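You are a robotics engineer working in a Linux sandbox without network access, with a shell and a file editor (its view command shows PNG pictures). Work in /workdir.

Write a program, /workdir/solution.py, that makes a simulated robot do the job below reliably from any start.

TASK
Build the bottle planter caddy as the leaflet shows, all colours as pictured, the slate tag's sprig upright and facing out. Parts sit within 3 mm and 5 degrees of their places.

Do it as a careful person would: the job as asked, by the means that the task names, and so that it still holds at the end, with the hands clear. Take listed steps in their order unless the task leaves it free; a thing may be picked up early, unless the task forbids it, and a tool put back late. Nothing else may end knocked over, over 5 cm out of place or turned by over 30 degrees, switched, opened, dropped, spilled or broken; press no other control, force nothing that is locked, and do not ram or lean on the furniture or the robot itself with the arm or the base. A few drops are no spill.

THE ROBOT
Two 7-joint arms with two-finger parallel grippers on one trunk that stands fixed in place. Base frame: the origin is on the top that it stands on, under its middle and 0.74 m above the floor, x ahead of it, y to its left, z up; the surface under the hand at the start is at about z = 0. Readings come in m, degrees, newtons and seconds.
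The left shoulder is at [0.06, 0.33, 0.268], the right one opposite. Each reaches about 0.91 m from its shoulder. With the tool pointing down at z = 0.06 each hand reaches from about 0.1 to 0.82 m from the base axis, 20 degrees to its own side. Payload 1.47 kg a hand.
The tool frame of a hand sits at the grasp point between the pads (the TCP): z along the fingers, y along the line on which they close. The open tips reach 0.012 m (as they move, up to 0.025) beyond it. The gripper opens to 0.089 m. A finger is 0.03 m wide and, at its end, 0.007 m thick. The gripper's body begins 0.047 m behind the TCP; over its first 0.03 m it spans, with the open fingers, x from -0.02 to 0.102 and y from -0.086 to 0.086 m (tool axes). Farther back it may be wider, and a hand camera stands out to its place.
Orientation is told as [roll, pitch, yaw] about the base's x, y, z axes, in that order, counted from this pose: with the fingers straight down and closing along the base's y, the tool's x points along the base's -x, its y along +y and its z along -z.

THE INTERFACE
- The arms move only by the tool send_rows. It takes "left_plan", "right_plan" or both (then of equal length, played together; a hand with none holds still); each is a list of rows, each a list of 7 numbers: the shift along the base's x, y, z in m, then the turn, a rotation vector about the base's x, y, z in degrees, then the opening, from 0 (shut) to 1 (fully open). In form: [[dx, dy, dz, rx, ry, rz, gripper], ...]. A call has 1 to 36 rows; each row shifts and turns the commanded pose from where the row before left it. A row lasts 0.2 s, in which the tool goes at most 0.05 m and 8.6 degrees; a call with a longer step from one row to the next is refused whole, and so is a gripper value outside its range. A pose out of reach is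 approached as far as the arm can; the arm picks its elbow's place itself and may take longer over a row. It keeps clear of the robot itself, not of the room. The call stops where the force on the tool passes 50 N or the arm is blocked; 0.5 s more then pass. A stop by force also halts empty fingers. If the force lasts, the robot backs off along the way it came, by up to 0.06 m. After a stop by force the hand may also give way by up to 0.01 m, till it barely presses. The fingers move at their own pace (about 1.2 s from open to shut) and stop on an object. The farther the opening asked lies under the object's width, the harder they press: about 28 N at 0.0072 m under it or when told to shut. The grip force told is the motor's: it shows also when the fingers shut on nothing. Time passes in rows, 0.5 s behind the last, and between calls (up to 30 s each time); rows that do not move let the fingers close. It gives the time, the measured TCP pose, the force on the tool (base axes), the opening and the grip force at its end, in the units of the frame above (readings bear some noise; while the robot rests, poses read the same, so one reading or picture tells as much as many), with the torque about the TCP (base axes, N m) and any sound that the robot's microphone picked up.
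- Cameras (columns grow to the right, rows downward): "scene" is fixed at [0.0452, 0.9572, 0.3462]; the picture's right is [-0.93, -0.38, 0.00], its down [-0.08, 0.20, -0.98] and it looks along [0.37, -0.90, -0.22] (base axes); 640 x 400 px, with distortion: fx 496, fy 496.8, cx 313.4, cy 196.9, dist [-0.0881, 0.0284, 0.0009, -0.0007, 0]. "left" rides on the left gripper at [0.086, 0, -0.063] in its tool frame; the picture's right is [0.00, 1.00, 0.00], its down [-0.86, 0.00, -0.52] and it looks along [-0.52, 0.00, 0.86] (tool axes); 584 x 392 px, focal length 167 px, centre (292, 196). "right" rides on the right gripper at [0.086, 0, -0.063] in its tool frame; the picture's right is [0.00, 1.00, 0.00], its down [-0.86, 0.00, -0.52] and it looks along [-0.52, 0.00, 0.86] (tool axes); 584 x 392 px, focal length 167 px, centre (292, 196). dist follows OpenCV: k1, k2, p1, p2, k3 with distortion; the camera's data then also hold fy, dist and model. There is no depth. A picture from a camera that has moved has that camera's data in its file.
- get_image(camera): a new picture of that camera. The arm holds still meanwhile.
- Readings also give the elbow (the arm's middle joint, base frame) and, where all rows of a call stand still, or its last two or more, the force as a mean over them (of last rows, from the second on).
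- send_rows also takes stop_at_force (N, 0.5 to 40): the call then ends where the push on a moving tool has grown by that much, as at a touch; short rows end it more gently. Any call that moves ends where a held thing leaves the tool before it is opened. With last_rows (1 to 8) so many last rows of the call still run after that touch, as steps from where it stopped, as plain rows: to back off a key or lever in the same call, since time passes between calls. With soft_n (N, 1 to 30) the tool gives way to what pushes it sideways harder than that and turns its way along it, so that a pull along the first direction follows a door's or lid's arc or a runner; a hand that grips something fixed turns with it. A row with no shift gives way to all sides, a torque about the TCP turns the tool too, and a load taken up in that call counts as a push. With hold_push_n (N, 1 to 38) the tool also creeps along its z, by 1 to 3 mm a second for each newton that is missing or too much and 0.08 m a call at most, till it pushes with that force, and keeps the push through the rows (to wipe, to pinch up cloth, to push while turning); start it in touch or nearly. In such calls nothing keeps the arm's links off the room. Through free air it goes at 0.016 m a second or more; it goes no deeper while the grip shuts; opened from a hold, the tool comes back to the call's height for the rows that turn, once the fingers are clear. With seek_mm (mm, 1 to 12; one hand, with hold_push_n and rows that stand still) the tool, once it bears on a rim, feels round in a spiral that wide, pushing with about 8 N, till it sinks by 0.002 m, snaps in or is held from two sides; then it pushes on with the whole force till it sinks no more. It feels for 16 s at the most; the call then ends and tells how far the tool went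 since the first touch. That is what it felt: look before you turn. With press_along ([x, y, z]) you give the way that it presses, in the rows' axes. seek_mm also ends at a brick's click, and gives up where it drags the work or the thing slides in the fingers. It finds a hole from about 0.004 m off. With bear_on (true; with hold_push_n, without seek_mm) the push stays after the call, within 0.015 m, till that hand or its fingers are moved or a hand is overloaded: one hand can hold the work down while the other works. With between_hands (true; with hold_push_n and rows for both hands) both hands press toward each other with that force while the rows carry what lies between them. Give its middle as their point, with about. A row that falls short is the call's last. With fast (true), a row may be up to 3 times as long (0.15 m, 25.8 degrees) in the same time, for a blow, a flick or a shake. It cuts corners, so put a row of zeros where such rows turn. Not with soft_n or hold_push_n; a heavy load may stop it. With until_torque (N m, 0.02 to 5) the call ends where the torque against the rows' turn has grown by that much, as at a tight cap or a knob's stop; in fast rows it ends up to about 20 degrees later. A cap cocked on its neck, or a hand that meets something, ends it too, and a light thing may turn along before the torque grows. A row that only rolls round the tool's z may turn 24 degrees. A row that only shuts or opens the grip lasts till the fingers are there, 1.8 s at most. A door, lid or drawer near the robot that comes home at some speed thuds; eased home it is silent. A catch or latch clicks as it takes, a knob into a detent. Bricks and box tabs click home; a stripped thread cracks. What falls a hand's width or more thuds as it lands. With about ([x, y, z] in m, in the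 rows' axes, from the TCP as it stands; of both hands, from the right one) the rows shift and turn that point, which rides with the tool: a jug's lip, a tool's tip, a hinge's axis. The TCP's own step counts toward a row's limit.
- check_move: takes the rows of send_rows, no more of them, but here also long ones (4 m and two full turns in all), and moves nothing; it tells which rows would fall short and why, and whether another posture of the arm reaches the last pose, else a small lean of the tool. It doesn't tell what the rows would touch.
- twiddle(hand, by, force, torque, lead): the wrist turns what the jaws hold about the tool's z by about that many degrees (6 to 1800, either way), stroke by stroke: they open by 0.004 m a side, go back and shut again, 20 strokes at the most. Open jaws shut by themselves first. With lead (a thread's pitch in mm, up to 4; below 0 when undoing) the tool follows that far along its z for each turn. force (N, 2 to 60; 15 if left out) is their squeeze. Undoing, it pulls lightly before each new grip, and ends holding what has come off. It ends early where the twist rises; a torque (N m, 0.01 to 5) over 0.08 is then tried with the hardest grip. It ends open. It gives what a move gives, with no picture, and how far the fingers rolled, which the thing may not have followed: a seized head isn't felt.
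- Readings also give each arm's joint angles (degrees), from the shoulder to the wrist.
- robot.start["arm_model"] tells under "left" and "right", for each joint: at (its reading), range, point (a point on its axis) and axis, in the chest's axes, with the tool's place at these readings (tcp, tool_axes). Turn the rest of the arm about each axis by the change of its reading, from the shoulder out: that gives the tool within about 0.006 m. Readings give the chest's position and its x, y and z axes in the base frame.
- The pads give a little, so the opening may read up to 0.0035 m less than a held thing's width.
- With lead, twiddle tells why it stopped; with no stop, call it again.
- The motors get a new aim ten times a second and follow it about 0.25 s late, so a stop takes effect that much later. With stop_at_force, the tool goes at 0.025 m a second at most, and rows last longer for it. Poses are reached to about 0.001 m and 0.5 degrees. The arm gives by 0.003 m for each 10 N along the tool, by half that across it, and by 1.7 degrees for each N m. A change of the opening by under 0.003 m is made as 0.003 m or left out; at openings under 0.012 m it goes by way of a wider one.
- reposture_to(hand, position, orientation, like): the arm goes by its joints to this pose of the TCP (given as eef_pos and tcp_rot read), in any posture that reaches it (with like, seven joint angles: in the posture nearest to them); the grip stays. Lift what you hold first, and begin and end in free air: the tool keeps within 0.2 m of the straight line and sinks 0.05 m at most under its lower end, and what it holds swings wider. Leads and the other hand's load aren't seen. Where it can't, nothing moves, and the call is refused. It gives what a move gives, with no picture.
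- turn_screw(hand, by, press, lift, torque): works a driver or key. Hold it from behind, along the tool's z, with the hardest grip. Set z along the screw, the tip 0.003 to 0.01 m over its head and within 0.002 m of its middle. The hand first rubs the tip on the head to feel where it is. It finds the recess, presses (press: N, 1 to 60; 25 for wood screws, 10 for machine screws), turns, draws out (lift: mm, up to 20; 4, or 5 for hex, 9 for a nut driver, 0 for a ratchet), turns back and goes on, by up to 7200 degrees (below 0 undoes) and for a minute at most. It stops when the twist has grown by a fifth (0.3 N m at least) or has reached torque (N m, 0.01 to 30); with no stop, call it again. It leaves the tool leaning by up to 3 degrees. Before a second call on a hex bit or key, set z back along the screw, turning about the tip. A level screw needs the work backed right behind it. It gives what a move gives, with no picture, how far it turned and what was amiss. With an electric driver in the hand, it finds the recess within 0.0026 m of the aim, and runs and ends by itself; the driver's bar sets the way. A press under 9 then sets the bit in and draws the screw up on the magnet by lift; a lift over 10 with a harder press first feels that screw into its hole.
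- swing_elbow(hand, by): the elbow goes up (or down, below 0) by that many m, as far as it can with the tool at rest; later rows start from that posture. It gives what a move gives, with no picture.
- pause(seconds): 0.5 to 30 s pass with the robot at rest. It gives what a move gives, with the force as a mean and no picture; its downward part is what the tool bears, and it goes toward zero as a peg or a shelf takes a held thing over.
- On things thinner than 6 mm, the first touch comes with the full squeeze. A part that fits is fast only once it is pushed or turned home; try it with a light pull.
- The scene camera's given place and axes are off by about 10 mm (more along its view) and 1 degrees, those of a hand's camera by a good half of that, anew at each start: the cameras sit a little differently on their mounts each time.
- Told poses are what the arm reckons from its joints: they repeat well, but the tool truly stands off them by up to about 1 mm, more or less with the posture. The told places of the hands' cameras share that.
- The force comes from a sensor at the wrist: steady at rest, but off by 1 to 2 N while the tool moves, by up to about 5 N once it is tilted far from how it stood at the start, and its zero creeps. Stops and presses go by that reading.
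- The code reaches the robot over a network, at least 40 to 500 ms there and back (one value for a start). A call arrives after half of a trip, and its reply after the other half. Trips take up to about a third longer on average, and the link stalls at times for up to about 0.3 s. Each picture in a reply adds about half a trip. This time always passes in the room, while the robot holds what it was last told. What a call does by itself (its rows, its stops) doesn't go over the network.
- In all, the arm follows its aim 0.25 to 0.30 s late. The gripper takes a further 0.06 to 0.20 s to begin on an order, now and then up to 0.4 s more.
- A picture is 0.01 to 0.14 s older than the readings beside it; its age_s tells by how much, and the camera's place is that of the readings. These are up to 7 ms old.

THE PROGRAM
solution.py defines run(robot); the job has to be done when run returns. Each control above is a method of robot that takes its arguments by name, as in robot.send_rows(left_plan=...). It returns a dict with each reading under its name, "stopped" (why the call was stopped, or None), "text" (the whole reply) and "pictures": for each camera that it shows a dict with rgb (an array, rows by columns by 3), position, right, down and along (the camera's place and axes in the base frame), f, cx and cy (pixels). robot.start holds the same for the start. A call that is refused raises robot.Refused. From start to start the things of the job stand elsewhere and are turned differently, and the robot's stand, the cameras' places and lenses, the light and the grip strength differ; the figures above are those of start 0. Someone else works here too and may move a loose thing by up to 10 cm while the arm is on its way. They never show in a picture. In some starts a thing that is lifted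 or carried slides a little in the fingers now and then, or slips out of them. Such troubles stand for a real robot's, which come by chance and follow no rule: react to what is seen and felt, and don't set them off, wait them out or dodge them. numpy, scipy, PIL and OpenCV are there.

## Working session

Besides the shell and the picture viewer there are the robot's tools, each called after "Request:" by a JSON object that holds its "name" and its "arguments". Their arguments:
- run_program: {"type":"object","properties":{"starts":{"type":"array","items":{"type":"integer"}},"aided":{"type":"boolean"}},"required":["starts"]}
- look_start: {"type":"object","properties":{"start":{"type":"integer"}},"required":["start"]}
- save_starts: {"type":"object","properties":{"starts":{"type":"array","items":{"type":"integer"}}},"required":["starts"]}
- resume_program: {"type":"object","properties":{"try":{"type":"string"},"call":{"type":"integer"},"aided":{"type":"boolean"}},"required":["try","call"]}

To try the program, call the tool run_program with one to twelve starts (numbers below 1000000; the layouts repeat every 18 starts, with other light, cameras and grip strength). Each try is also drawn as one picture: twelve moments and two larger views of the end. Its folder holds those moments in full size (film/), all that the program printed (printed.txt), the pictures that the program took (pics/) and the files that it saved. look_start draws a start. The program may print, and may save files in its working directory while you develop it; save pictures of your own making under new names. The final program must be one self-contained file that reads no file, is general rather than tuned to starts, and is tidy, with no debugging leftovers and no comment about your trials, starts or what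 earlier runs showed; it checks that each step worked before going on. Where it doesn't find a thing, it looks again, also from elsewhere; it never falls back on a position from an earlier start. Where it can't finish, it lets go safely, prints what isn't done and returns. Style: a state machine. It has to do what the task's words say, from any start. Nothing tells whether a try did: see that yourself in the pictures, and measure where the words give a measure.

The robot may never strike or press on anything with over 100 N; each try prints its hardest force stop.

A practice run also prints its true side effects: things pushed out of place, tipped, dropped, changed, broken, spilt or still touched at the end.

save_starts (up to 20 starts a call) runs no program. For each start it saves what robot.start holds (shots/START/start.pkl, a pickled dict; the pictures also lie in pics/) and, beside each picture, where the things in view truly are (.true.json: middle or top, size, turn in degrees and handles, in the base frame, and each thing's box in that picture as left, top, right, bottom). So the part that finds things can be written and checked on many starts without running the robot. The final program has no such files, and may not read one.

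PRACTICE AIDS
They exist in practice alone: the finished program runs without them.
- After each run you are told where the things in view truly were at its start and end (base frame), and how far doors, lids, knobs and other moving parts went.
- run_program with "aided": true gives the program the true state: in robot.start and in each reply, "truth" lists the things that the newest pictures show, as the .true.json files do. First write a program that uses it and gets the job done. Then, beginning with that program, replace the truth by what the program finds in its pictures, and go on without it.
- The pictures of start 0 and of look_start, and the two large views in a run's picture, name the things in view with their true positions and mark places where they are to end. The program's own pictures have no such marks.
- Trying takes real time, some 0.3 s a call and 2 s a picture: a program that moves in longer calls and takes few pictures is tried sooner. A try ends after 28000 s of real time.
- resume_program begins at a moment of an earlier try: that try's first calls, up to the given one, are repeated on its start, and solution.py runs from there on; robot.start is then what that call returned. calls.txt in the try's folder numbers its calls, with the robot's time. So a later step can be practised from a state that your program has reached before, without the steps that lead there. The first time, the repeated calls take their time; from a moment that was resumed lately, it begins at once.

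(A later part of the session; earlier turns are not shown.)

View /workdir/tmp/c.png

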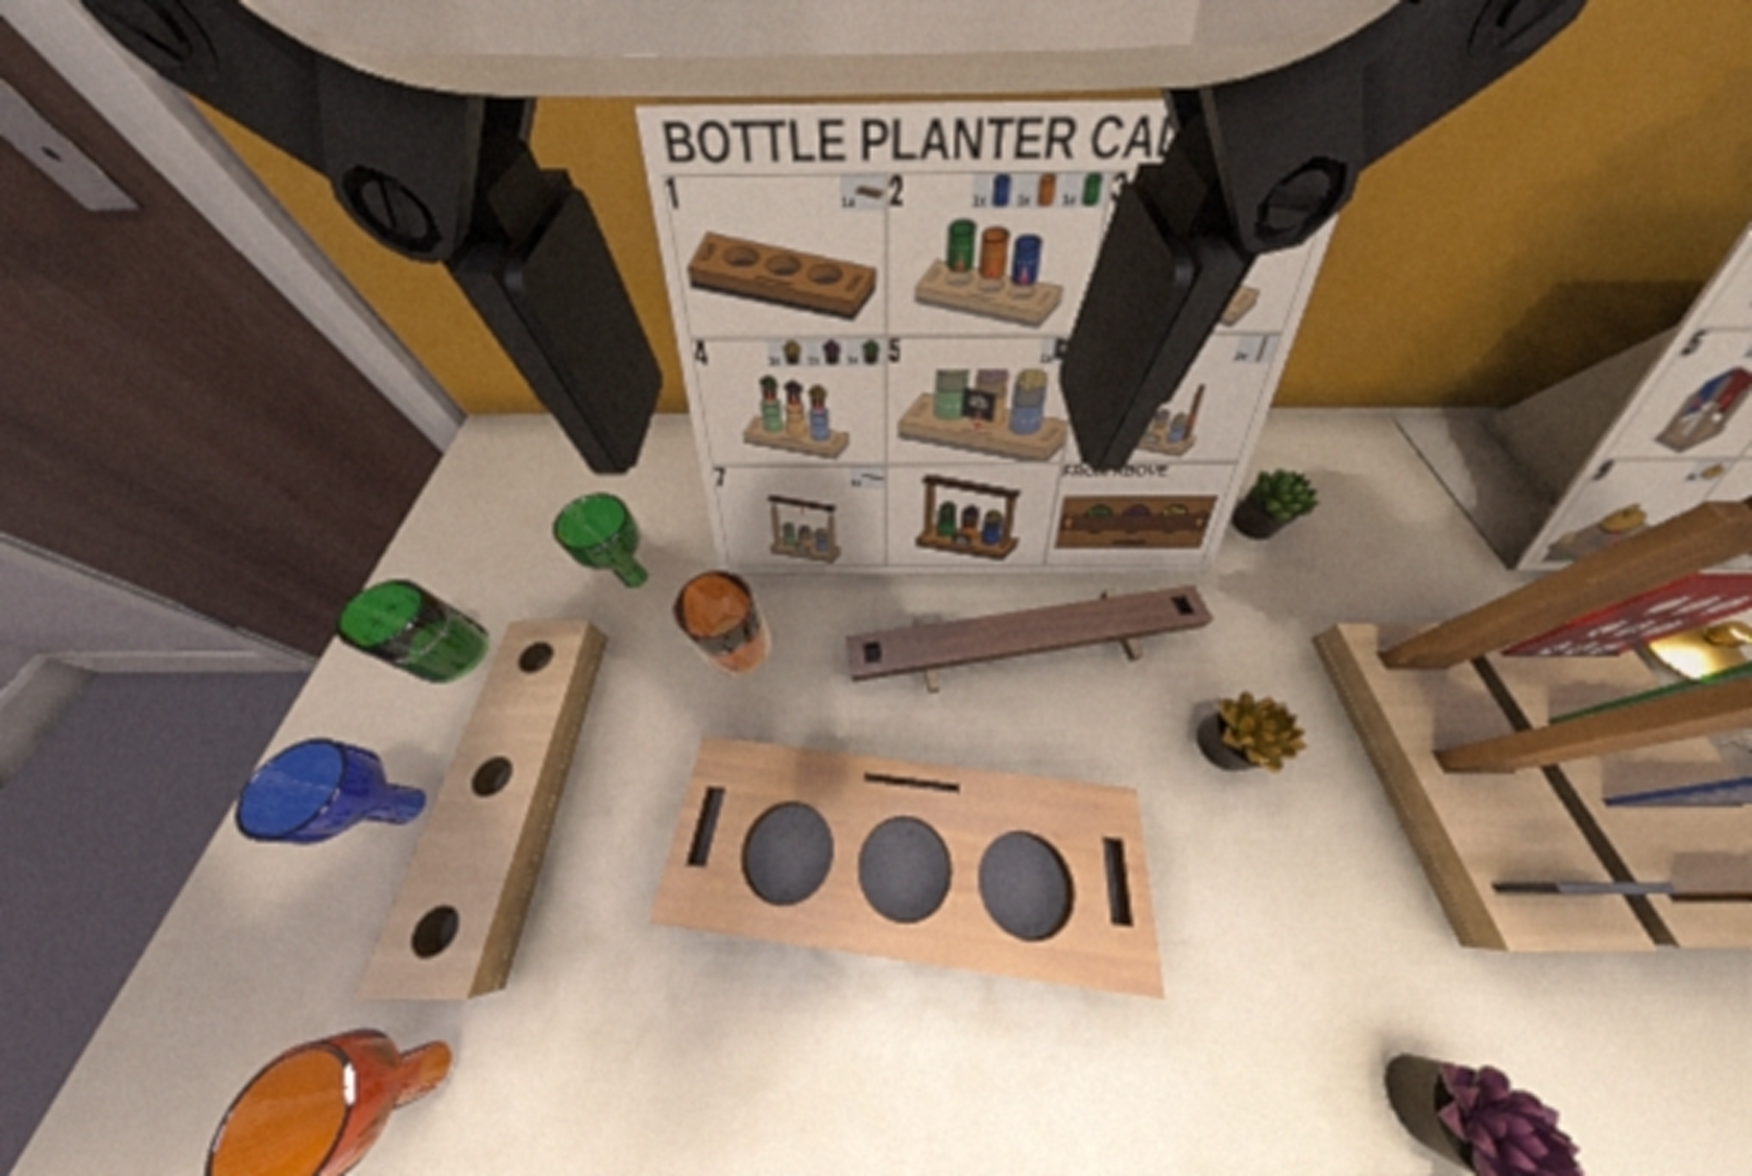

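```bash
cd /workdir; python3 - <<'E'
import json
seen=set()
for s in range(18):
    for c in ['scene','left','right']:
        for t in json.load(open(f'shots/{s}/pics/000_{c}.true.json'))['things']:
            k=(t['name'],tuple(t['size']),t['tilt'],tuple(t['foot_top_z']))
            if k not in seen:
                seen.add(k);print(s,t)
E
cat > solution.py <<'E'
import numpy as np, time, pickle
from scipy.spatial.transform import Rotation as Rot
R0=np.diag([-1.,1,-1])
def rot(r,p,y): return Rot.from_euler('xyz',[r,p,y],degrees=True).as_matrix()@R0
class H:
    def __init__(s,robot):
        s.r=robot; s.last=robot.start
        s.p={h:np.array(robot.start[h+'_eef_pos']) for h in('left','right')}
        s.R={h:rot(*robot.start[h+'_tcp_rot']) for h in('left','right')}
        s.g={'left':1,'right':1}; s.log=[]
    def go(s,h,p,R=None,g=None,**k):
        p=np.array(p,float); R=s.R[h] if R is None else R; g=s.g[h] if g is None else g
        d=p-s.p[h]; w=Rot.from_matrix(R@s.R[h].T).as_rotvec(degrees=True)
        n=int(max(1,np.ceil(np.linalg.norm(d)/.04),np.ceil(np.linalg.norm(w)/8)))
        t=time.time()
        r=s.r.send_rows(**{h+'_plan':[[*(d/n),*(w/n),g]]*n},**k)
        print('go',h,p,n,'real',round(time.time()-t,2),'t',r['t'],r[h+'_eef_pos'],r[h+'_tcp_rot'],r[h+'_joint angles'],r['stopped'],list(r['pictures']))
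        s.p[h]=p;s.R[h]=R;s.g[h]=g;s.last=r
        return r
    def pic(s,h):
        t=time.time()
        r=s.r.get_image(camera=h); print('pic',round(time.time()-t,2),list(r.keys()))
        s.log.append((h,r,s.last)); return r
def run(robot):
    H_=H(robot)
    r=H_.go('left',[.43,.016,.30])
    print(r['text']); print(r.keys())
    r=H_.pic('left'); print(r['text']); print({k:v for k,v in r['pictures']['left'].items() if k!='rgb'})
    print(robot.check_move(left_plan=[[0.6,0,0,0,0,0,1]]))
    print(robot.check_move(left_plan=[[0.0,0,0,0,0,90,1],[0.0,0,0,0,0,90,1],[0.0,0,0,0,0,90,1]]))
    print(robot.check_move(left_plan=[[0.0,0,0,0,0,-90,1],[0.0,0,0,0,0,-90,1],[0.0,0,0,0,0,-90,1]]))
    print(robot.check_move(left_plan=[[0.0,0,0,0,0,10,1]]))
    H_.go('right',[.35,-.45,.35])
    for y in (-.08,.02,.12):
        for x,z in ((.55,.26),(.515,.19),(.48,.12)):
            H_.go('left',[x,y,z+.02],rot(0,-25,0)); H_.pic('left')
        H_.go('left',[.45,y,.30])
    H_.go('left',[.35,.03,.25],rot(0,0,0)); H_.pic('left')
    H_.go('left',[.33,.03,.13],rot(0,0,0)); H_.pic('left')
    H_.go('left',[.30,-.07,.09],rot(0,0,0)); H_.pic('left')
    H_.go('left',[.30,.03,.09],rot(0,0,0)); H_.pic('left')
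    H_.go('left',[.35,.2,.30],rot(0,0,0)); H_.pic('left')
    H_.go('right',[.30,-.3,.35]); H_.pic('right')
    H_.go('right',[.27,-.3,.25]); H_.pic('right')
    H_.go('right',[.27,-.3,.12],rot(0,-10,0)); H_.pic('right')
    H_.go('right',[.25,-.3,.3],rot(0,0,0))
    pickle.dump(H_.log,open('log.pkl','wb'))
E
```

```text
0 {'name': 'caddy base', 'centre': [0.314, 0.068, 0.017], 'size': [0.28, 0.104, 0.034], 'yaw': 83.0, 'tilt': 0, 'foot_top_z': [0.0, 0.034], 'box': [296, 229, 404, 296]}
0 {'name': 'green bottle cup', 'centre': [0.458, 0.424, 0.035], 'size': [0.054, 0.054, 0.07], 'yaw': -175.0, 'tilt': 0, 'foot_top_z': [0.0, 0.07], 'box': [164, 278, 205, 338]}
0 {'name': 'green bottle neck', 'centre': [0.528, 0.295, 0.04], 'size': [0.054, 0.054, 0.08], 'yaw': -98.0, 'tilt': 0, 'foot_top_z': [0.0, 0.08], 'box': [179, 241, 213, 290]}
0 {'name': 'green succulent', 'centre': [0.582, -0.26, 0.031], 'size': [0.051, 0.05, 0.062], 'yaw': -115.0, 'tilt': 0, 'foot_top_z': [0.0, 0.062], 'box': [295, 193, 308, 213]}
0 {'name': 'amber bottle cup', 'centre': [0.463, 0.197, 0.035], 'size': [0.054, 0.054, 0.07], 'yaw': 173.0, 'tilt': 0, 'foot_top_z': [0.0, 0.07], 'box': [242, 237, 272, 281]}
0 {'name': 'amber bottle neck', 'centre': [0.211, 0.331, 0.04], 'size': [0.054, 0.054, 0.08], 'yaw': -123.0, 'tilt': 0, 'foot_top_z': [0.0, 0.08], 'box': [350, 276, 390, 339]}
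0 {'name': 'purple succulent', 'centre': [0.198, -0.203, 0.031], 'size': [0.051, 0.05, 0.062], 'yaw': -116.0, 'tilt': 0, 'foot_top_z': [0.0, 0.062], 'box': [425, 211, 446, 240]}
0 {'name': 'blue bottle cup', 'centre': [0.122, 0.239, 0.035], 'size': [0.054, 0.054, 0.07], 'yaw': -94.0, 'tilt': 0, 'foot_top_z': [0.0, 0.07], 'box': [422, 270, 447, 326]}
0 {'name': 'blue bottle neck', 'centre': [0.344, 0.406, 0.04], 'size': [0.054, 0.054, 0.08], 'yaw': -176.0, 'tilt': 0, 'foot_top_z': [0.0, 0.08], 'box': [240, 279, 280, 344]}
0 {'name': 'yellow succulent', 'centre': [0.383, -0.163, 0.031], 'size': [0.051, 0.05, 0.062], 'yaw': -94.0, 'tilt': 0, 'foot_top_z': [0.0, 0.062], 'box': [347, 208, 368, 234]}
0 {'name': 'end board', 'centre': [0.365, -0.3, 0.115], 'size': [0.012, 0.044, 0.205], 'yaw': 0.0, 'tilt': 0, 'foot_top_z': [0.012, 0.217], 'box': [375, 139, 385, 212]}
0 {'name': 'handle bar', 'centre': [0.465, -0.032, 0.019], 'size': [0.28, 0.032, 0.014], 'yaw': -81.0, 'tilt': 0, 'foot_top_z': [0.012, 0.026], 'box': [281, 217, 325, 259]}
0 {'name': 'engraved slate tag', 'centre': [0.295, -0.3, 0.037], 'size': [0.06, 0.005, 0.05], 'yaw': -90.0, 'tilt': 0, 'foot_top_z': [0.012, 0.062], 'box': [402, 198, 408, 215]}
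0 {'name': 'red lantern pane', 'centre': [0.442, -0.408, 0.071], 'size': [0.083, 0.004, 0.118], 'yaw': -90.0, 'tilt': 2, 'foot_top_z': [0.012, 0.13], 'box': [359, 163, 368, 202]}
0 {'name': 'green lantern pane', 'centre': [0.392, -0.408, 0.071], 'size': [0.083, 0.004, 0.118], 'yaw': -90.0, 'tilt': 2, 'foot_top_z': [0.012, 0.13]}
1 {'name': 'planter leaflet', 'centre': [0.614, 0.016, 0.133], 'size': [0.42, 0.193, 0.265], 'yaw': -93.0, 'tilt': 0, 'foot_top_z': [0.0, 0.265], 'box': [312, 5, 498, 219]}
2 {'name': 'handle rest', 'centre': [0.428, 0.079, 0.006], 'size': [0.168, 0.06, 0.012], 'yaw': -92.0, 'tilt': 0, 'foot_top_z': [0.0, 0.012], 'box': [359, 150, 426, 206]}
4 {'name': 'blue lantern pane', 'centre': [0.342, 0.092, 0.071], 'size': [0.083, 0.004, 0.118], 'yaw': -90.0, 'tilt': 2, 'foot_top_z': [0.012, 0.13]}
5 {'name': 'handle bar', 'centre': [0.457, 0.156, 0.019], 'size': [0.28, 0.032, 0.014], 'yaw': -104.0, 'tilt': 5, 'foot_top_z': [0.0, 0.037], 'box': [287, 122, 376, 208]}
5 {'name': 'end board rack', 'centre': [0.365, -0.2, 0.015], 'size': [0.08, 0.2, 0.03], 'yaw': -90.0, 'tilt': 0, 'foot_top_z': [0.0, 0.03], 'box': [402, 233, 474, 326]}
11 {'name': 'handle bar', 'centre': [0.18, 0.127, 0.007], 'size': [0.28, 0.032, 0.014], 'yaw': 104.0, 'tilt': 0, 'foot_top_z': [0.0, 0.014], 'box': [262, 283, 389, 334]}
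12 {'name': 'handle bar', 'centre': [0.415, 0.041, 0.018], 'size': [0.28, 0.032, 0.014], 'yaw': -94.0, 'tilt': 25, 'foot_top_z': [0.0, 0.035], 'box': [281, 151, 375, 225]}
14 {'name': 'amber bottle neck', 'centre': [0.445, 0.354, 0.021], 'size': [0.054, 0.054, 0.08], 'yaw': -112.0, 'tilt': 73, 'foot_top_z': [-0.024, 0.067], 'box': [292, 183, 303, 197]}
14 {'name': 'blue bottle neck', 'centre': [0.281, 0.37, 0.052], 'size': [0.054, 0.054, 0.08], 'yaw': -101.0, 'tilt': 0, 'foot_top_z': [0.012, 0.092]}
17 {'name': 'bottle neck rack', 'centre': [0.365, 0.52, 0.017], 'size': [0.06, 0.224, 0.034], 'yaw': -90.0, 'tilt': 0, 'foot_top_z': [0.0, 0.034], 'box': [237, 133, 268, 166]}
```

Request:
{"name": "run_program", "arguments": {"starts": [1], "aided": true}}

```text
start 1: the program ran to its end; ended at 36 s after 45 calls; force stops 0; side effects: none; picture: runs/003_start1/film.png
truly, at the start (base frame, m): caddy base middle [0.294, 0.026, 0.017], turned -91.0 degrees; green bottle cup middle [0.092, 0.148, 0.035], turned 61.0 degrees; green bottle neck middle [0.298, 0.398, 0.04], turned -25.0 degrees; green succulent middle [0.344, -0.184, 0.031], turned 89.0 degrees; amber bottle cup middle [0.187, 0.106, 0.035], turned 171.0 degrees; amber bottle neck middle [0.201, 0.338, 0.04], turned 23.0 degrees; purple succulent middle [0.151, -0.018, 0.031], turned 43.0 degrees; blue bottle cup middle [0.381, 0.212, 0.035], turned -85.0 degrees; blue bottle neck middle [0.5, 0.343, 0.04], turned -155.0 degrees; yellow succulent middle [0.179, -0.139, 0.031], turned -78.0 degrees; end board middle [0.365, -0.3, 0.115], turned 0.0 degrees; end board middle [0.435, -0.3, 0.115], turned 0.0 degrees; handle bar middle [0.412, -0.026, 0.019], turned -93.0 degrees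; engraved slate tag middle [0.295, -0.3, 0.037], turned -90.0 degrees; planter leaflet middle [0.614, 0.016, 0.133], turned -93.0 degrees; red lantern pane middle [0.442, -0.408, 0.071], turned -90.0 degrees
truly, at the end (base frame, m): caddy base middle [0.294, 0.026, 0.017], turned -91.0 degrees; green bottle cup middle [0.092, 0.148, 0.035], turned 61.0 degrees; green bottle neck middle [0.298, 0.398, 0.04], turned -25.0 degrees; green succulent middle [0.344, -0.184, 0.031], turned 89.0 degrees; amber bottle cup middle [0.187, 0.106, 0.035], turned 171.0 degrees; amber bottle neck middle [0.201, 0.338, 0.04], turned 23.0 degrees; purple succulent middle [0.151, -0.018, 0.031], turned 43.0 degrees; blue bottle cup middle [0.381, 0.212, 0.035], turned -85.0 degrees; blue bottle neck middle [0.5, 0.343, 0.04], turned -155.0 degrees; yellow succulent middle [0.179, -0.139, 0.031], turned -78.0 degrees; end board middle [0.365, -0.3, 0.115], turned 0.0 degrees; end board middle [0.435, -0.3, 0.115], turned 0.0 degrees; handle bar middle [0.412, -0.026, 0.019], turned -93.0 degrees; engraved slate tag middle [0.295, -0.3, 0.037], turned -90.0 degrees; amber lantern pane middle [0.292, -0.408, 0.071], turned -90.0 degrees; blue lantern pane middle [0.342, -0.408, 0.071], turned -90.0 degrees
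.28] 4 real 0.76 t 16.8 [0.5498, 0.1187, 0.2798] [-0.1, -25.1, 0.1] [59.3, -5.4, -31.7, 121.4, -21.0, 42.3, -139.7] None []
pic 0.61 ['stopped', 'text', 'taken', 'truth', 'pictures']
go left [0.515 0.12  0.21 ] 2 real 0.64 t 18.7 [0.5151, 0.12, 0.2103] [-0.1, -25.1, 0.2] [57.7, -6.3, -29.9, 133.8, -27.9, 31.9, -131.2] None []
pic 0.35 ['stopped', 'text', 'taken', 'truth', 'pictures']
go left [0.48 0.12 0.14] 2 real 0.4 t 19.9 [0.4799, 0.1202, 0.1395] [0.0, -25.2, 0.2] [55.4, -3.0, -28.0, 143.3, -38.2, 20.8, -118.9] None []
pic 0.32 ['stopped', 'text', 'taken', 'truth', 'pictures']
go left [0.45 0.12 0.3 ] 5 real 0.62 t 21.6 [0.4501, 0.1197, 0.3001] [-0.1, -25.1, 0.1] [62.7, -24.7, -25.0, 133.6, -32.5, 52.6, -125.6] None []
go left [0.35 0.03 0.25] 4 real 0.58 t 23.2 [0.3501, 0.0297, 0.2508] [0.1, -0.1, 0.0] [72.3, -11.9, -24.4, 124.6, -5.5, 66.3, -129.4] None []
pic 0.61 ['stopped', 'text', 'taken', 'truth', 'pictures']
go left [0.33 0.03 0.13] 4 real 0.55 t 24.7 [0.3305, 0.0299, 0.1305] [0.1, -0.1, 0.0] [71.7, -4.6, -23.6, 139.1, -2.8, 45.2, -129.8] None []
pic 0.4 ['stopped', 'text', 'taken', 'truth', 'pictures']
go left [ 0.3  -0.07  0.09] 3 real 0.52 t 26.2 [0.3002, -0.0706, 0.0898] [0.1, -0.1, 0.0] [79.4, 12.0, -20.5, 127.8, 6.1, 41.1, -125.3] None []
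pic 0.37 ['stopped', 'text', 'taken', 'truth', 'pictures']
go left [0.3  0.03 0.09] 3 real 0.48 t 27.6 [0.2997, 0.03, 0.0902] [-0.1, -0.1, 0.0] [74.7, -2.9, -23.4, 145.5, -2.0, 37.0, -127.1] None []
pic 0.38 ['stopped', 'text', 'taken', 'truth', 'pictures']
go left [0.35 0.2  0.3 ] 7 real 0.78 t 29.7 [0.3498, 0.2001, 0.3007] [-0.2, -0.2, 0.0] [62.2, -37.6, -28.5, 133.6, -17.1, 80.6, -138.2] None []
pic 0.62 ['stopped', 'text', 'taken', 'truth', 'pictures']
go right [ 0.3  -0.3   0.35] 4 real 0.57 t 31.2 [0.2997, -0.2997, 0.35] [0.0, -0.1, 0.1] [58.6, -56.2, -27.2, 132.8, -22.7, 99.5, -141.4] None []
pic 0.41 ['stopped', 'text', 'taken', 'truth', 'pictures']
go right [ 0.27 -0.3   0.25] 3 real 0.47 t 32.6 [0.2692, -0.3005, 0.2502] [0.2, 0.0, 0.1] [53.5, -67.3, -29.4, 153.5, -26.7, 90.5, -139.3] None []
pic 0.4 ['stopped', 'text', 'taken', 'truth', 'pictures']
go right [ 0.27 -0.3   0.12] 4 real 0.55 t 34.1 [0.2691, -0.3002, 0.12] [0.2, -9.7, 0.0] [40.2, -76.2, -41.5, 179.4, -47.9, 69.1, -138.3] None []
pic 0.43 ['stopped', 'text', 'taken', 'truth', 'pictures']
go right [ 0.25 -0.3   0.3 ] 5 real 0.62 t 35.8 [0.2492, -0.3, 0.2996] [-0.1, -0.3, -0.1] [54.3, -68.0, -23.0, 146.9, -21.7, 98.6, -138.1] None []
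```

```bash
cd /workdir; ls runs/003_start1 runs/003_start1/*/; head -c 6000 runs/003_start1/printed.txt; cat runs/003_start1/calls.txt | head -20
```

```text
runs/003_start1:
calls.txt
film
film.png
log.pkl
pics
printed.txt
solution.py

runs/003_start1/film/:
00_0s.png
01_5s.png
02_5s.png
03_11s.png
04_17s.png
05_17s.png
06_23s.png
07_23s.png
08_30s.png
09_36s.png
10_36s.png
11_36s.png

runs/003_start1/pics/:
000_left.json
000_left.png
000_right.json
000_right.png
000_scene.json
000_scene.png
002_left.json
002_left.png
009_left.json
009_left.png
012_left.json
012_left.png
014_left.json
014_left.png
018_left.json
018_left.png
020_left.json
020_left.png
022_left.json
022_left.png
026_left.json
026_left.png
028_left.json
028_left.png
030_left.json
030_left.png
034_left.json
034_left.png
036_left.json
036_left.png
038_left.json
038_left.png
040_left.json
040_left.png
043_left.json
043_left.png
045_right.json
045_right.png
047_right.json
047_right.png
049_right.json
049_right.png
go left [0.43  0.016 0.3  ] 3 real 0.47 t 1.2 [0.4298, 0.0155, 0.3] [0.1, 0.0, 0.2] [57.7, 1.3, -17.5, 103.6, 0.3, 75.3, -139.7] None []
t: 1.2
left_eef_pos: [0.4298, 0.0155, 0.3]
left_tcp_rot: [0.1, 0.0, 0.2]
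left_ft_force: [-0.2, 0.0, 0.1]
left_wrist_torque: [-0.01, -0.01, -0.01]
left_grip_width: 0.089
left_gripper_force: 0.1
left_joint angles: [57.7, 1.3, -17.5, 103.6, 0.3, 75.3, -139.7]
left_elbow: [0.104, 0.291, 0.56]
right_eef_pos: [0.4267, -0.2434, 0.3114]
right_tcp_rot: [0.2, -0.1, 0.1]
right_ft_force: [-0.2, 0.0, 0.1]
right_wrist_torque: [0.0, -0.02, 0.0]
right_grip_width: 0.089
right_gripper_force: 0.1
right_joint angles: [77.1, -34.7, -48.8, 121.9, -25.4, 83.1, -143.0]
right_elbow: [0.068, -0.4731, 0.5289]
left joints allow a turn about the tool's z of: [30.0, -310.0]
chest position: [0.0001, 0.0001, 0.2679]
chest axes: [[1.0, 0.0, 0.0], [0.0, 1.0, 0.0], [0.0, 0.0, 1.0]]
dict_keys(['stopped', 'text', 't', 'left_eef_pos', 'left_tcp_rot', 'left_ft_force', 'left_wrist_torque', 'left_grip_width', 'left_gripper_force', 'left_joint angles', 'left_elbow', 'right_eef_pos', 'right_tcp_rot', 'right_ft_force', 'right_wrist_torque', 'right_grip_width', 'right_gripper_force', 'right_joint angles', 'right_elbow', "left joints allow a turn about the tool's z of", 'chest position', 'chest axes', 'truth', 'pictures'])
pic 0.45 ['stopped', 'text', 'taken', 'truth', 'pictures']
taken
{'position': array([0.3433, 0.0154, 0.3631]), 'right': array([-0.0025,  1.    ,  0.0012]), 'down': array([0.8569, 0.0016, 0.5155]), 'along': array([ 0.5155,  0.0024, -0.8569]), 'f': 166.8, 'cx': 292.0, 'cy': 196.0, 'age_s': 0.042}
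{'stopped': None, 'text': 'left hand would fall short: row 1 (row 1: the arm is stretched; short by 0.387 m and 0.0 degrees; no clear posture reaches the last pose from here)', 'left hand would fall short': 'row 1 (row 1: the arm is stretched; short by 0.387 m and 0.0 degrees; no clear posture reaches the last pose from here)', 'truth': [{'name': 'caddy base', 'centre': [0.294, 0.026, 0.017], 'size': [0.28, 0.104, 0.034], 'yaw': -91.0, 'tilt': 0, 'foot_top_z': [0.0, 0.034]}, {'name': 'green bottle cup', 'centre': [0.092, 0.148, 0.035], 'size': [0.054, 0.054, 0.07], 'yaw': 61.0, 'tilt': 0, 'foot_top_z': [0.0, 0.07]}, {'name': 'green bottle neck', 'centre': [0.298, 0.398, 0.04], 'size': [0.054, 0.054, 0.08], 'yaw': -25.0, 'tilt': 0, 'foot_top_z': [0.0, 0.08]}, {'name': 'green succulent', 'centre': [0.344, -0.184, 0.031], 'size': [0.051, 0.05, 0.062], 'yaw': 89.0, 'tilt': 0, 'foot_top_z': [0.0, 0.062]}, {'name': 'amber bottle cup', 'centre': [0.187, 0.106, 0.035], 'size': [0.054, 0.054, 0.07], 'yaw': 171.0, 'tilt': 0, 'foot_top_z': [0.0, 0.07]}, {'name': 'amber bottle neck', 'centre': [0.201, 0.338, 0.04], 'size': [0.054, 0.054, 0.08], 'yaw': 23.0, 'tilt': 0, 'foot_top_z': [0.0, 0.08]}, {'name': 'purple succulent', 'centre': [0.151, -0.018, 0.031], 'size': [0.051, 0.05, 0.062], 'yaw': 43.0, 'tilt': 0, 'foot_top_z': [0.0, 0.062]}, {'name': 'blue bottle cup', 'centre': [0.381, 0.212, 0.035], 'size': [0.054, 0.054, 0.07], 'yaw': -85.0, 'tilt': 0, 'foot_top_z': [0.0, 0.07]}, {'name': 'blue bottle neck', 'centre': [0.5, 0.343, 0.04], 'size': [0.054, 0.054, 0.08], 'yaw': -155.0, 'tilt': 0, 'foot_top_z': [0.0, 0.08]}, {'name': 'yellow succulent', 'centre': [0.179, -0.139, 0.031], 'size': [0.051, 0.05, 0.062], 'yaw': -78.0, 'tilt': 0, 'foot_top_z': [0.0, 0.062]}, {'name': 'end board',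 'centre': [0.365, -0.3, 0.115], 'size': [0.012, 0.044, 0.205], 'yaw': 0.0, 'tilt': 0, 'foot_top_z': [0.012, 0.217]}, {'name': 'end board', 'centre': [0.435, -0.3, 0.115], 'size': [0.012, 0.044, 0.205], 'yaw': 0.0, 'tilt': 0, 'foot_top_z': [0.012, 0.217]}, {'name': 'handle bar', 'centre': [0.412, -0.026, 0.019], 'size': [0.28, 0.032, 0.014], 'yaw': -93.0, 'tilt': 0, 'foot_top_z': [0.012, 0.026]}, {'name': 'engraved slate tag', 'centre': [0.295, -0.3, 0.037], 'size': [0.06, 0.005, 0.05], 'yaw': -90.0, 'tilt': 0, 'foot_top_z': [0.012, 0.062]}, {'name': 'planter leaflet', 'centre': [0.614, 0.016, 0.133], 'size': [0.42, 0.193, 0.265], 'yaw': -93.0, 'tilt': 0, 'foot_top_z': [0.0, 0.265]}, {'name': 'red lantern pane', 'centre': [0.442, -0.408, 0.071], 'size': [0.083, 0.004, 0.118], 'yaw': -90.0, 'tilt': 2, 'foot_top_z': [0.012, 0.13]}], 'pictures': {}}
{'stopped': None, 'text': 'every row is in reach', 'every row is in reach': '', 'truth': [{'name': 'caddy base', 'centre': [0.294, 0.026, 0.017], 'size': [0.28, 0.104, 0.034], 'yaw': -91.0, 'tilt': 0, 'foot_top_z': [0.0, 0.034]}, {'name': 'green bottle cup', 'centre': [0.092, 0.148, 0.035], 'size': [0.054, 0.054, 0.07], 'yaw': 61.0, 'tilt': 0, 'foot_top_z': [0.0, 0.07]}, {'name': 'green bottle neck', 'centre': [0.298, 0.398, 0.04], 'size': [0.054, 0.054, 0.08], 'yaw': -25.0, 'tilt': 0, 'foot_top_z': [0.0, 0.08]}, {'name': 'green succulent', 'centre': [0.344, -0.184, 0.031], 'size': [0.051, 0.05, 0.062], 'yaw': 89.0, 'tilt': 0, 'foot_top_z': [0.0, 0.062]}, {'name': 'amber bottle cup', 'centre': [0.187, 0.106, 0.035], 'size': [0.054, 0.054, 0.07], 'yaw': 171.0, 'tilt': 0, 'foot_top_z': [0.0, 0.07]}, {'name': 'amber bottle neck', 'centre': [0.201, 0.338, 0.04], 'size': [0.054, 0.054, 0.08], 'yaw': 23.0, 'tilt': 0, 'foot_top_z': [0.0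, 0.08]}, {'name': 'purple succulent', 'centre': [0.151, -0.018, 0.031], 'size': [0.051, 0.05, 0.062], 'yaw': 43.0, 'tilt': 0, 'foot_top_z': [0.0, 0.062]}, {'name': 'blue bottle cup', 'centre': [0.381, 0.212, 0.035], 'size': [0.054, 0.054, 0.07], 'yaw': -85.0, 'tilt': 0, 'foot_top_z': [0.0, 0.07]}, {'name': 'blue bottle neck', 'centre': [0.5, 0.343, 0.04], 'size': [0.054, 0.054, 0.08], 'yaw': -155.0, 'tilt': 0, 'foot_top_z': [0.0, 0.08]}, {'name': 'yellow succulent', 'centre': [0.179, -0.139, 0.031], 'size': [0.051, 0.05, 0.062], 'yaw': -78.0, 'tilt': 0, 'foot_top_z': [0.0, 0.062]}, {'name': 'end board', 'centre': [0.365, -0.3, 0.115], 'size': [0.012, 0.044, 0.205], 'yaw': 0.0, 'tilt': 0, 'foot_top_z': [0.012, 0.217]}, {'name': 'end board', 'centre': [0.1 1.2 s send_rows
2 1.4 s get_image
3 1.5 s check_move
4 1.6 s check_move
5 1.6 s check_move
6 1.7 s check_move
7 3.5 s send_rows
8 5.0 s send_rows
9 5.1 s get_image
10 6.1 s send_rows
11 6.2 s get_image
12 7.3 s send_rows
13 7.4 s get_image
14 9.1 s send_rows
15 10.5 s send_rows
16 10.6 s get_image
17 11.7 s send_rows
18 11.7 s get_image
19 12.8 s send_rows
20 12.9 s get_image
```

View /workdir/runs/003_start1/film.png

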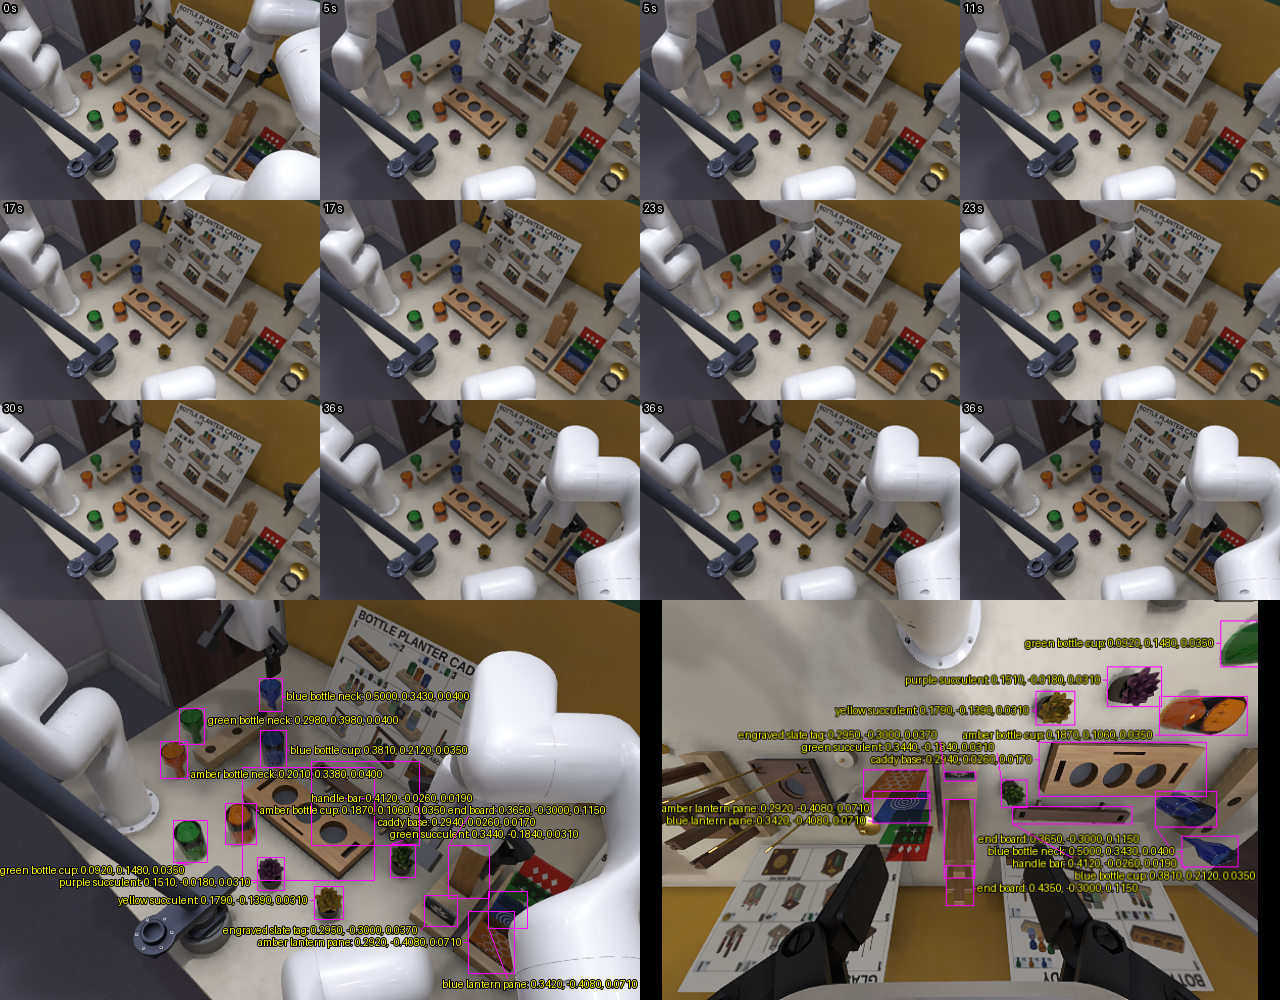

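```bash
cd /workdir; grep -v "^{'stopped'" runs/003_start1/printed.txt | sed -n 26,32p | cut -c1-250; grep "^{'stopped'" runs/003_start1/printed.txt | cut -c1-300; python3 - <<'E'
import cv2,numpy as np
d='runs/003_start1/pics/'
ims=[cv2.imread(d+f'{k:03d}_left.png')[::-1,::-1] for k in (9,18,26,12,20,28)]
ims=[cv2.resize(i[40:392,120:464],None,fx=1.9,fy=1.9,interpolation=cv2.INTER_CUBIC) for i in ims]
cv2.imwrite('tmp/a.png',np.vstack([np.hstack(ims[2::-1]),np.hstack(ims[:2:-1])]))
E
```

```text
go right [ 0.35 -0.45  0.35] 6 real 0.69 t 3.5 [0.3488, -0.4505, 0.3495] [0.4, -0.2, 0.1] [56.4, -58.7, -43.3, 122.6, -36.9, 103.7, -160.2] None []
go left [ 0.55 -0.08  0.28] 4 real 0.55 t 5.0 [0.5498, -0.0801, 0.2806] [-0.1, -24.5, 0.3] [58.8, 19.2, -16.4, 91.3, -14.4, 53.2, -128.7] None []
pic 0.52 ['stopped', 'text', 'taken', 'truth', 'pictures']
go left [ 0.515 -0.08   0.21 ] 2 real 0.56 t 6.1 [0.5145, -0.0805, 0.2107] [-0.1, -25.3, 0.2] [64.6, 17.7, -19.6, 105.3, -18.6, 41.8, -120.9] None []
pic 0.32 ['stopped', 'text', 'taken', 'truth', 'pictures']
go left [ 0.48 -0.08  0.14] 2 real 0.42 t 7.3 [0.4796, -0.0803, 0.1403] [-0.1, -25.3, 0.2] [66.9, 19.5, -19.5, 114.6, -23.9, 32.4, -111.8] None []
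pic 0.32 ['stopped', 'text', 'taken', 'truth', 'pictures']
{'stopped': None, 'text': 'left hand would fall short: row 1 (row 1: the arm is stretched; short by 0.387 m and 0.0 degrees; no clear posture reaches the last pose from here)', 'left hand would fall short': 'row 1 (row 1: the arm is stretched; short by 0.387 m and 0.0 degrees; no clear posture reach
{'stopped': None, 'text': 'every row is in reach', 'every row is in reach': '', 'truth': [{'name': 'caddy base', 'centre': [0.294, 0.026, 0.017], 'size': [0.28, 0.104, 0.034], 'yaw': -91.0, 'tilt': 0, 'foot_top_z': [0.0, 0.034]}, {'name': 'green bottle cup', 'centre': [0.092, 0.148, 0.035], 'size': 
{'stopped': None, 'text': 'left hand would fall short: row 1, 2, 3 (row 1: joint 7 at its end (1 is at the shoulder); short by 0.0 m and 4.0 degrees; another posture of the arm reaches the last pose)', 'left hand would fall short': 'row 1, 2, 3 (row 1: joint 7 at its end (1 is at the shoulder); shor
{'stopped': None, 'text': 'every row is in reach', 'every row is in reach': '', 'truth': [{'name': 'caddy base', 'centre': [0.294, 0.026, 0.017], 'size': [0.28, 0.104, 0.034], 'yaw': -91.0, 'tilt': 0, 'foot_top_z': [0.0, 0.034]}, {'name': 'green bottle cup', 'centre': [0.092, 0.148, 0.035], 'size': 
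```

View /workdir/tmp/a.png

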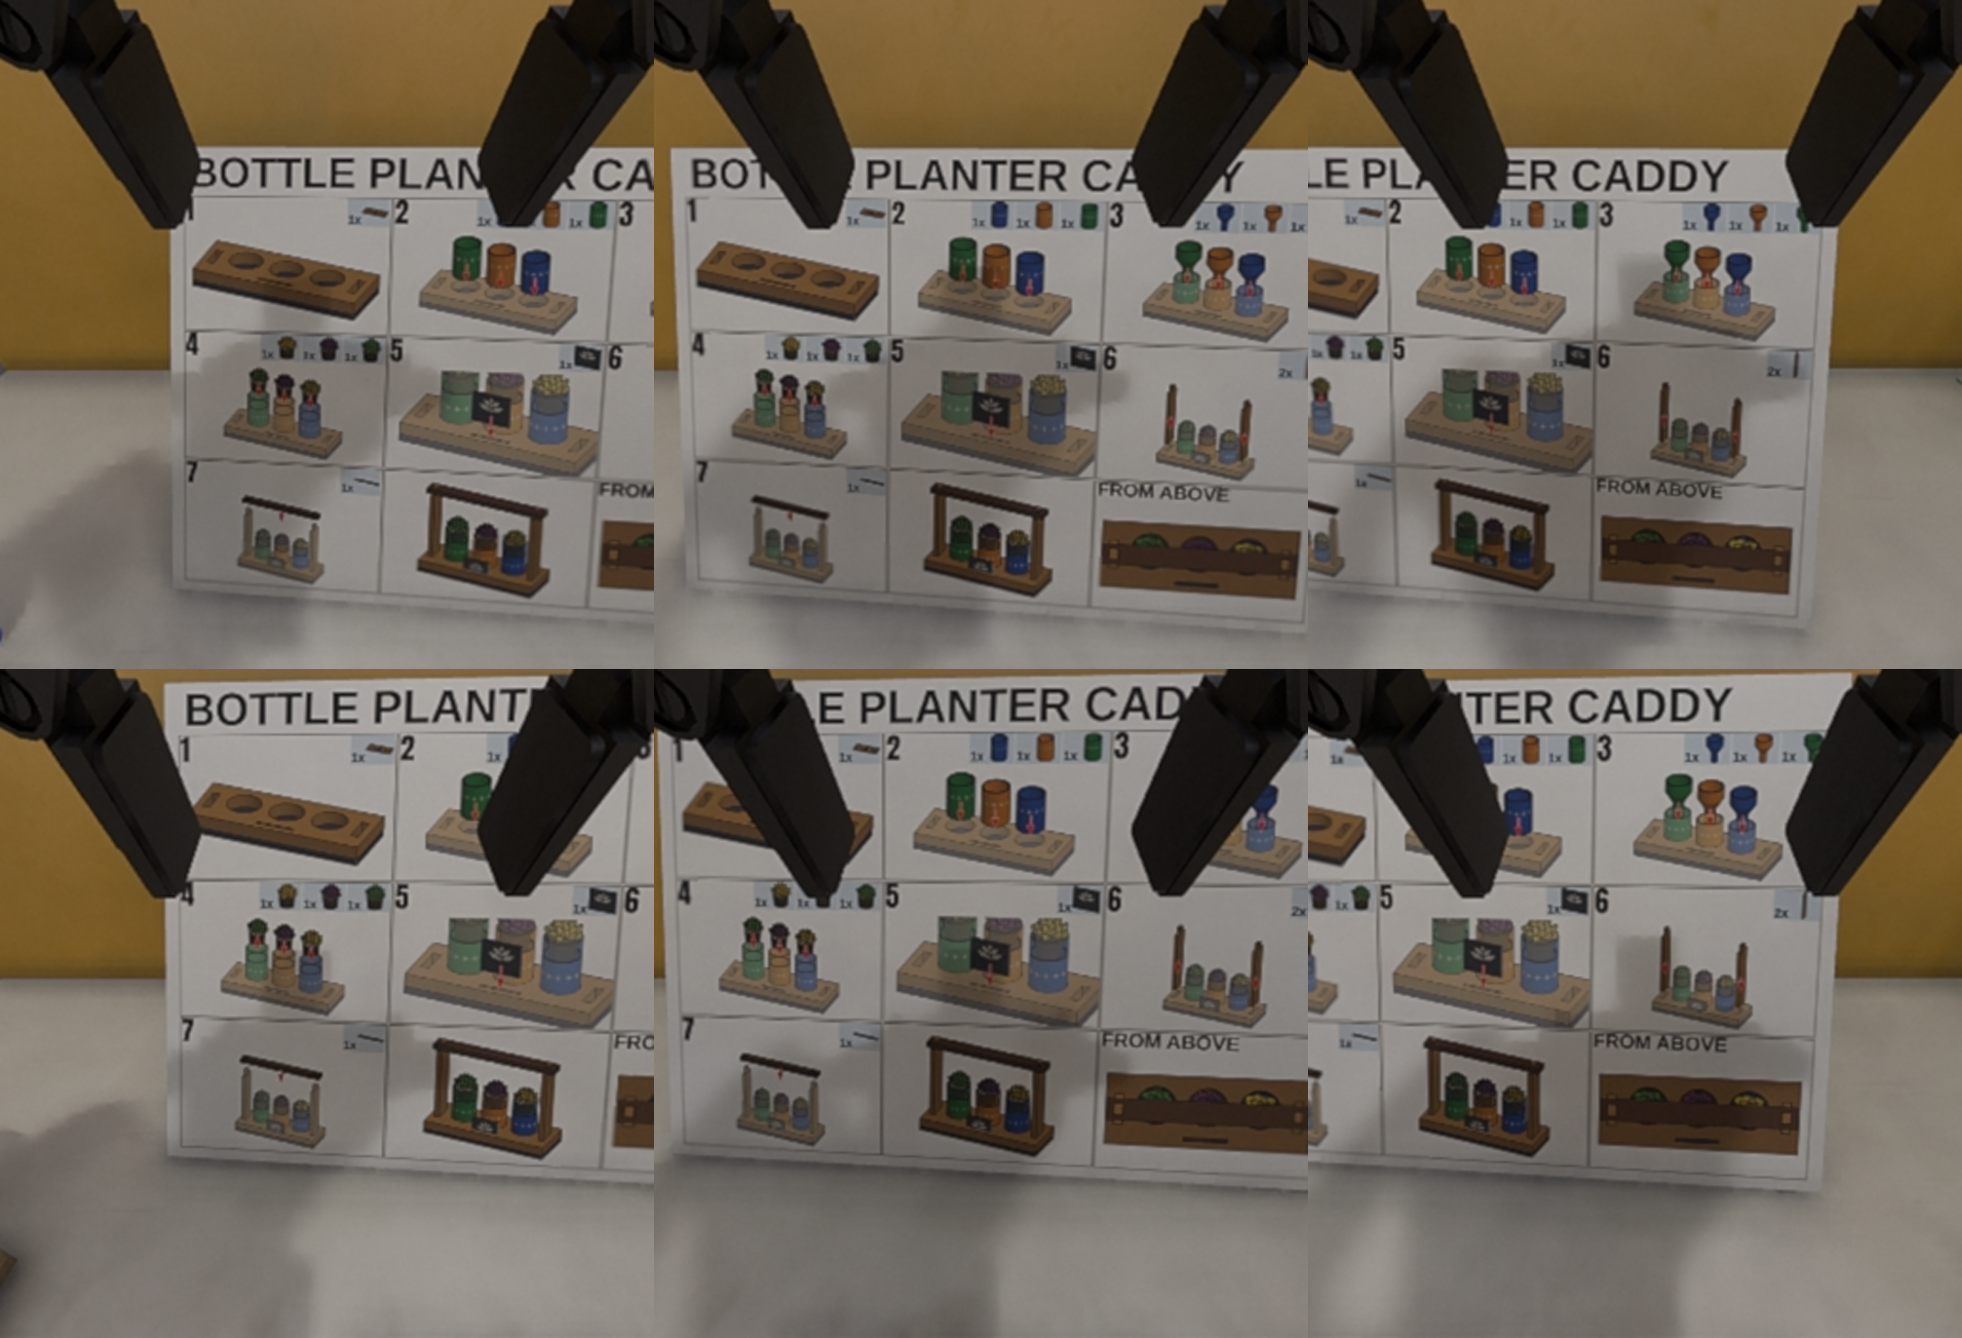

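```bash
cd /workdir; python3 - <<'E'
import cv2,numpy as np
d='runs/003_start1/pics/'
ims=[cv2.imread(d+k+'.png')[::-1,::-1] for k in ('036_left','038_left','043_left','045_right','047_right','049_right')]
ims=[cv2.resize(i,None,fx=1.6,fy=1.6,interpolation=cv2.INTER_CUBIC) for i in ims]
cv2.imwrite('tmp/a.png',np.vstack([np.hstack(ims[0:2]),np.hstack(ims[2:4]),np.hstack(ims[4:6])]))
E
```

```text
(no output)
```

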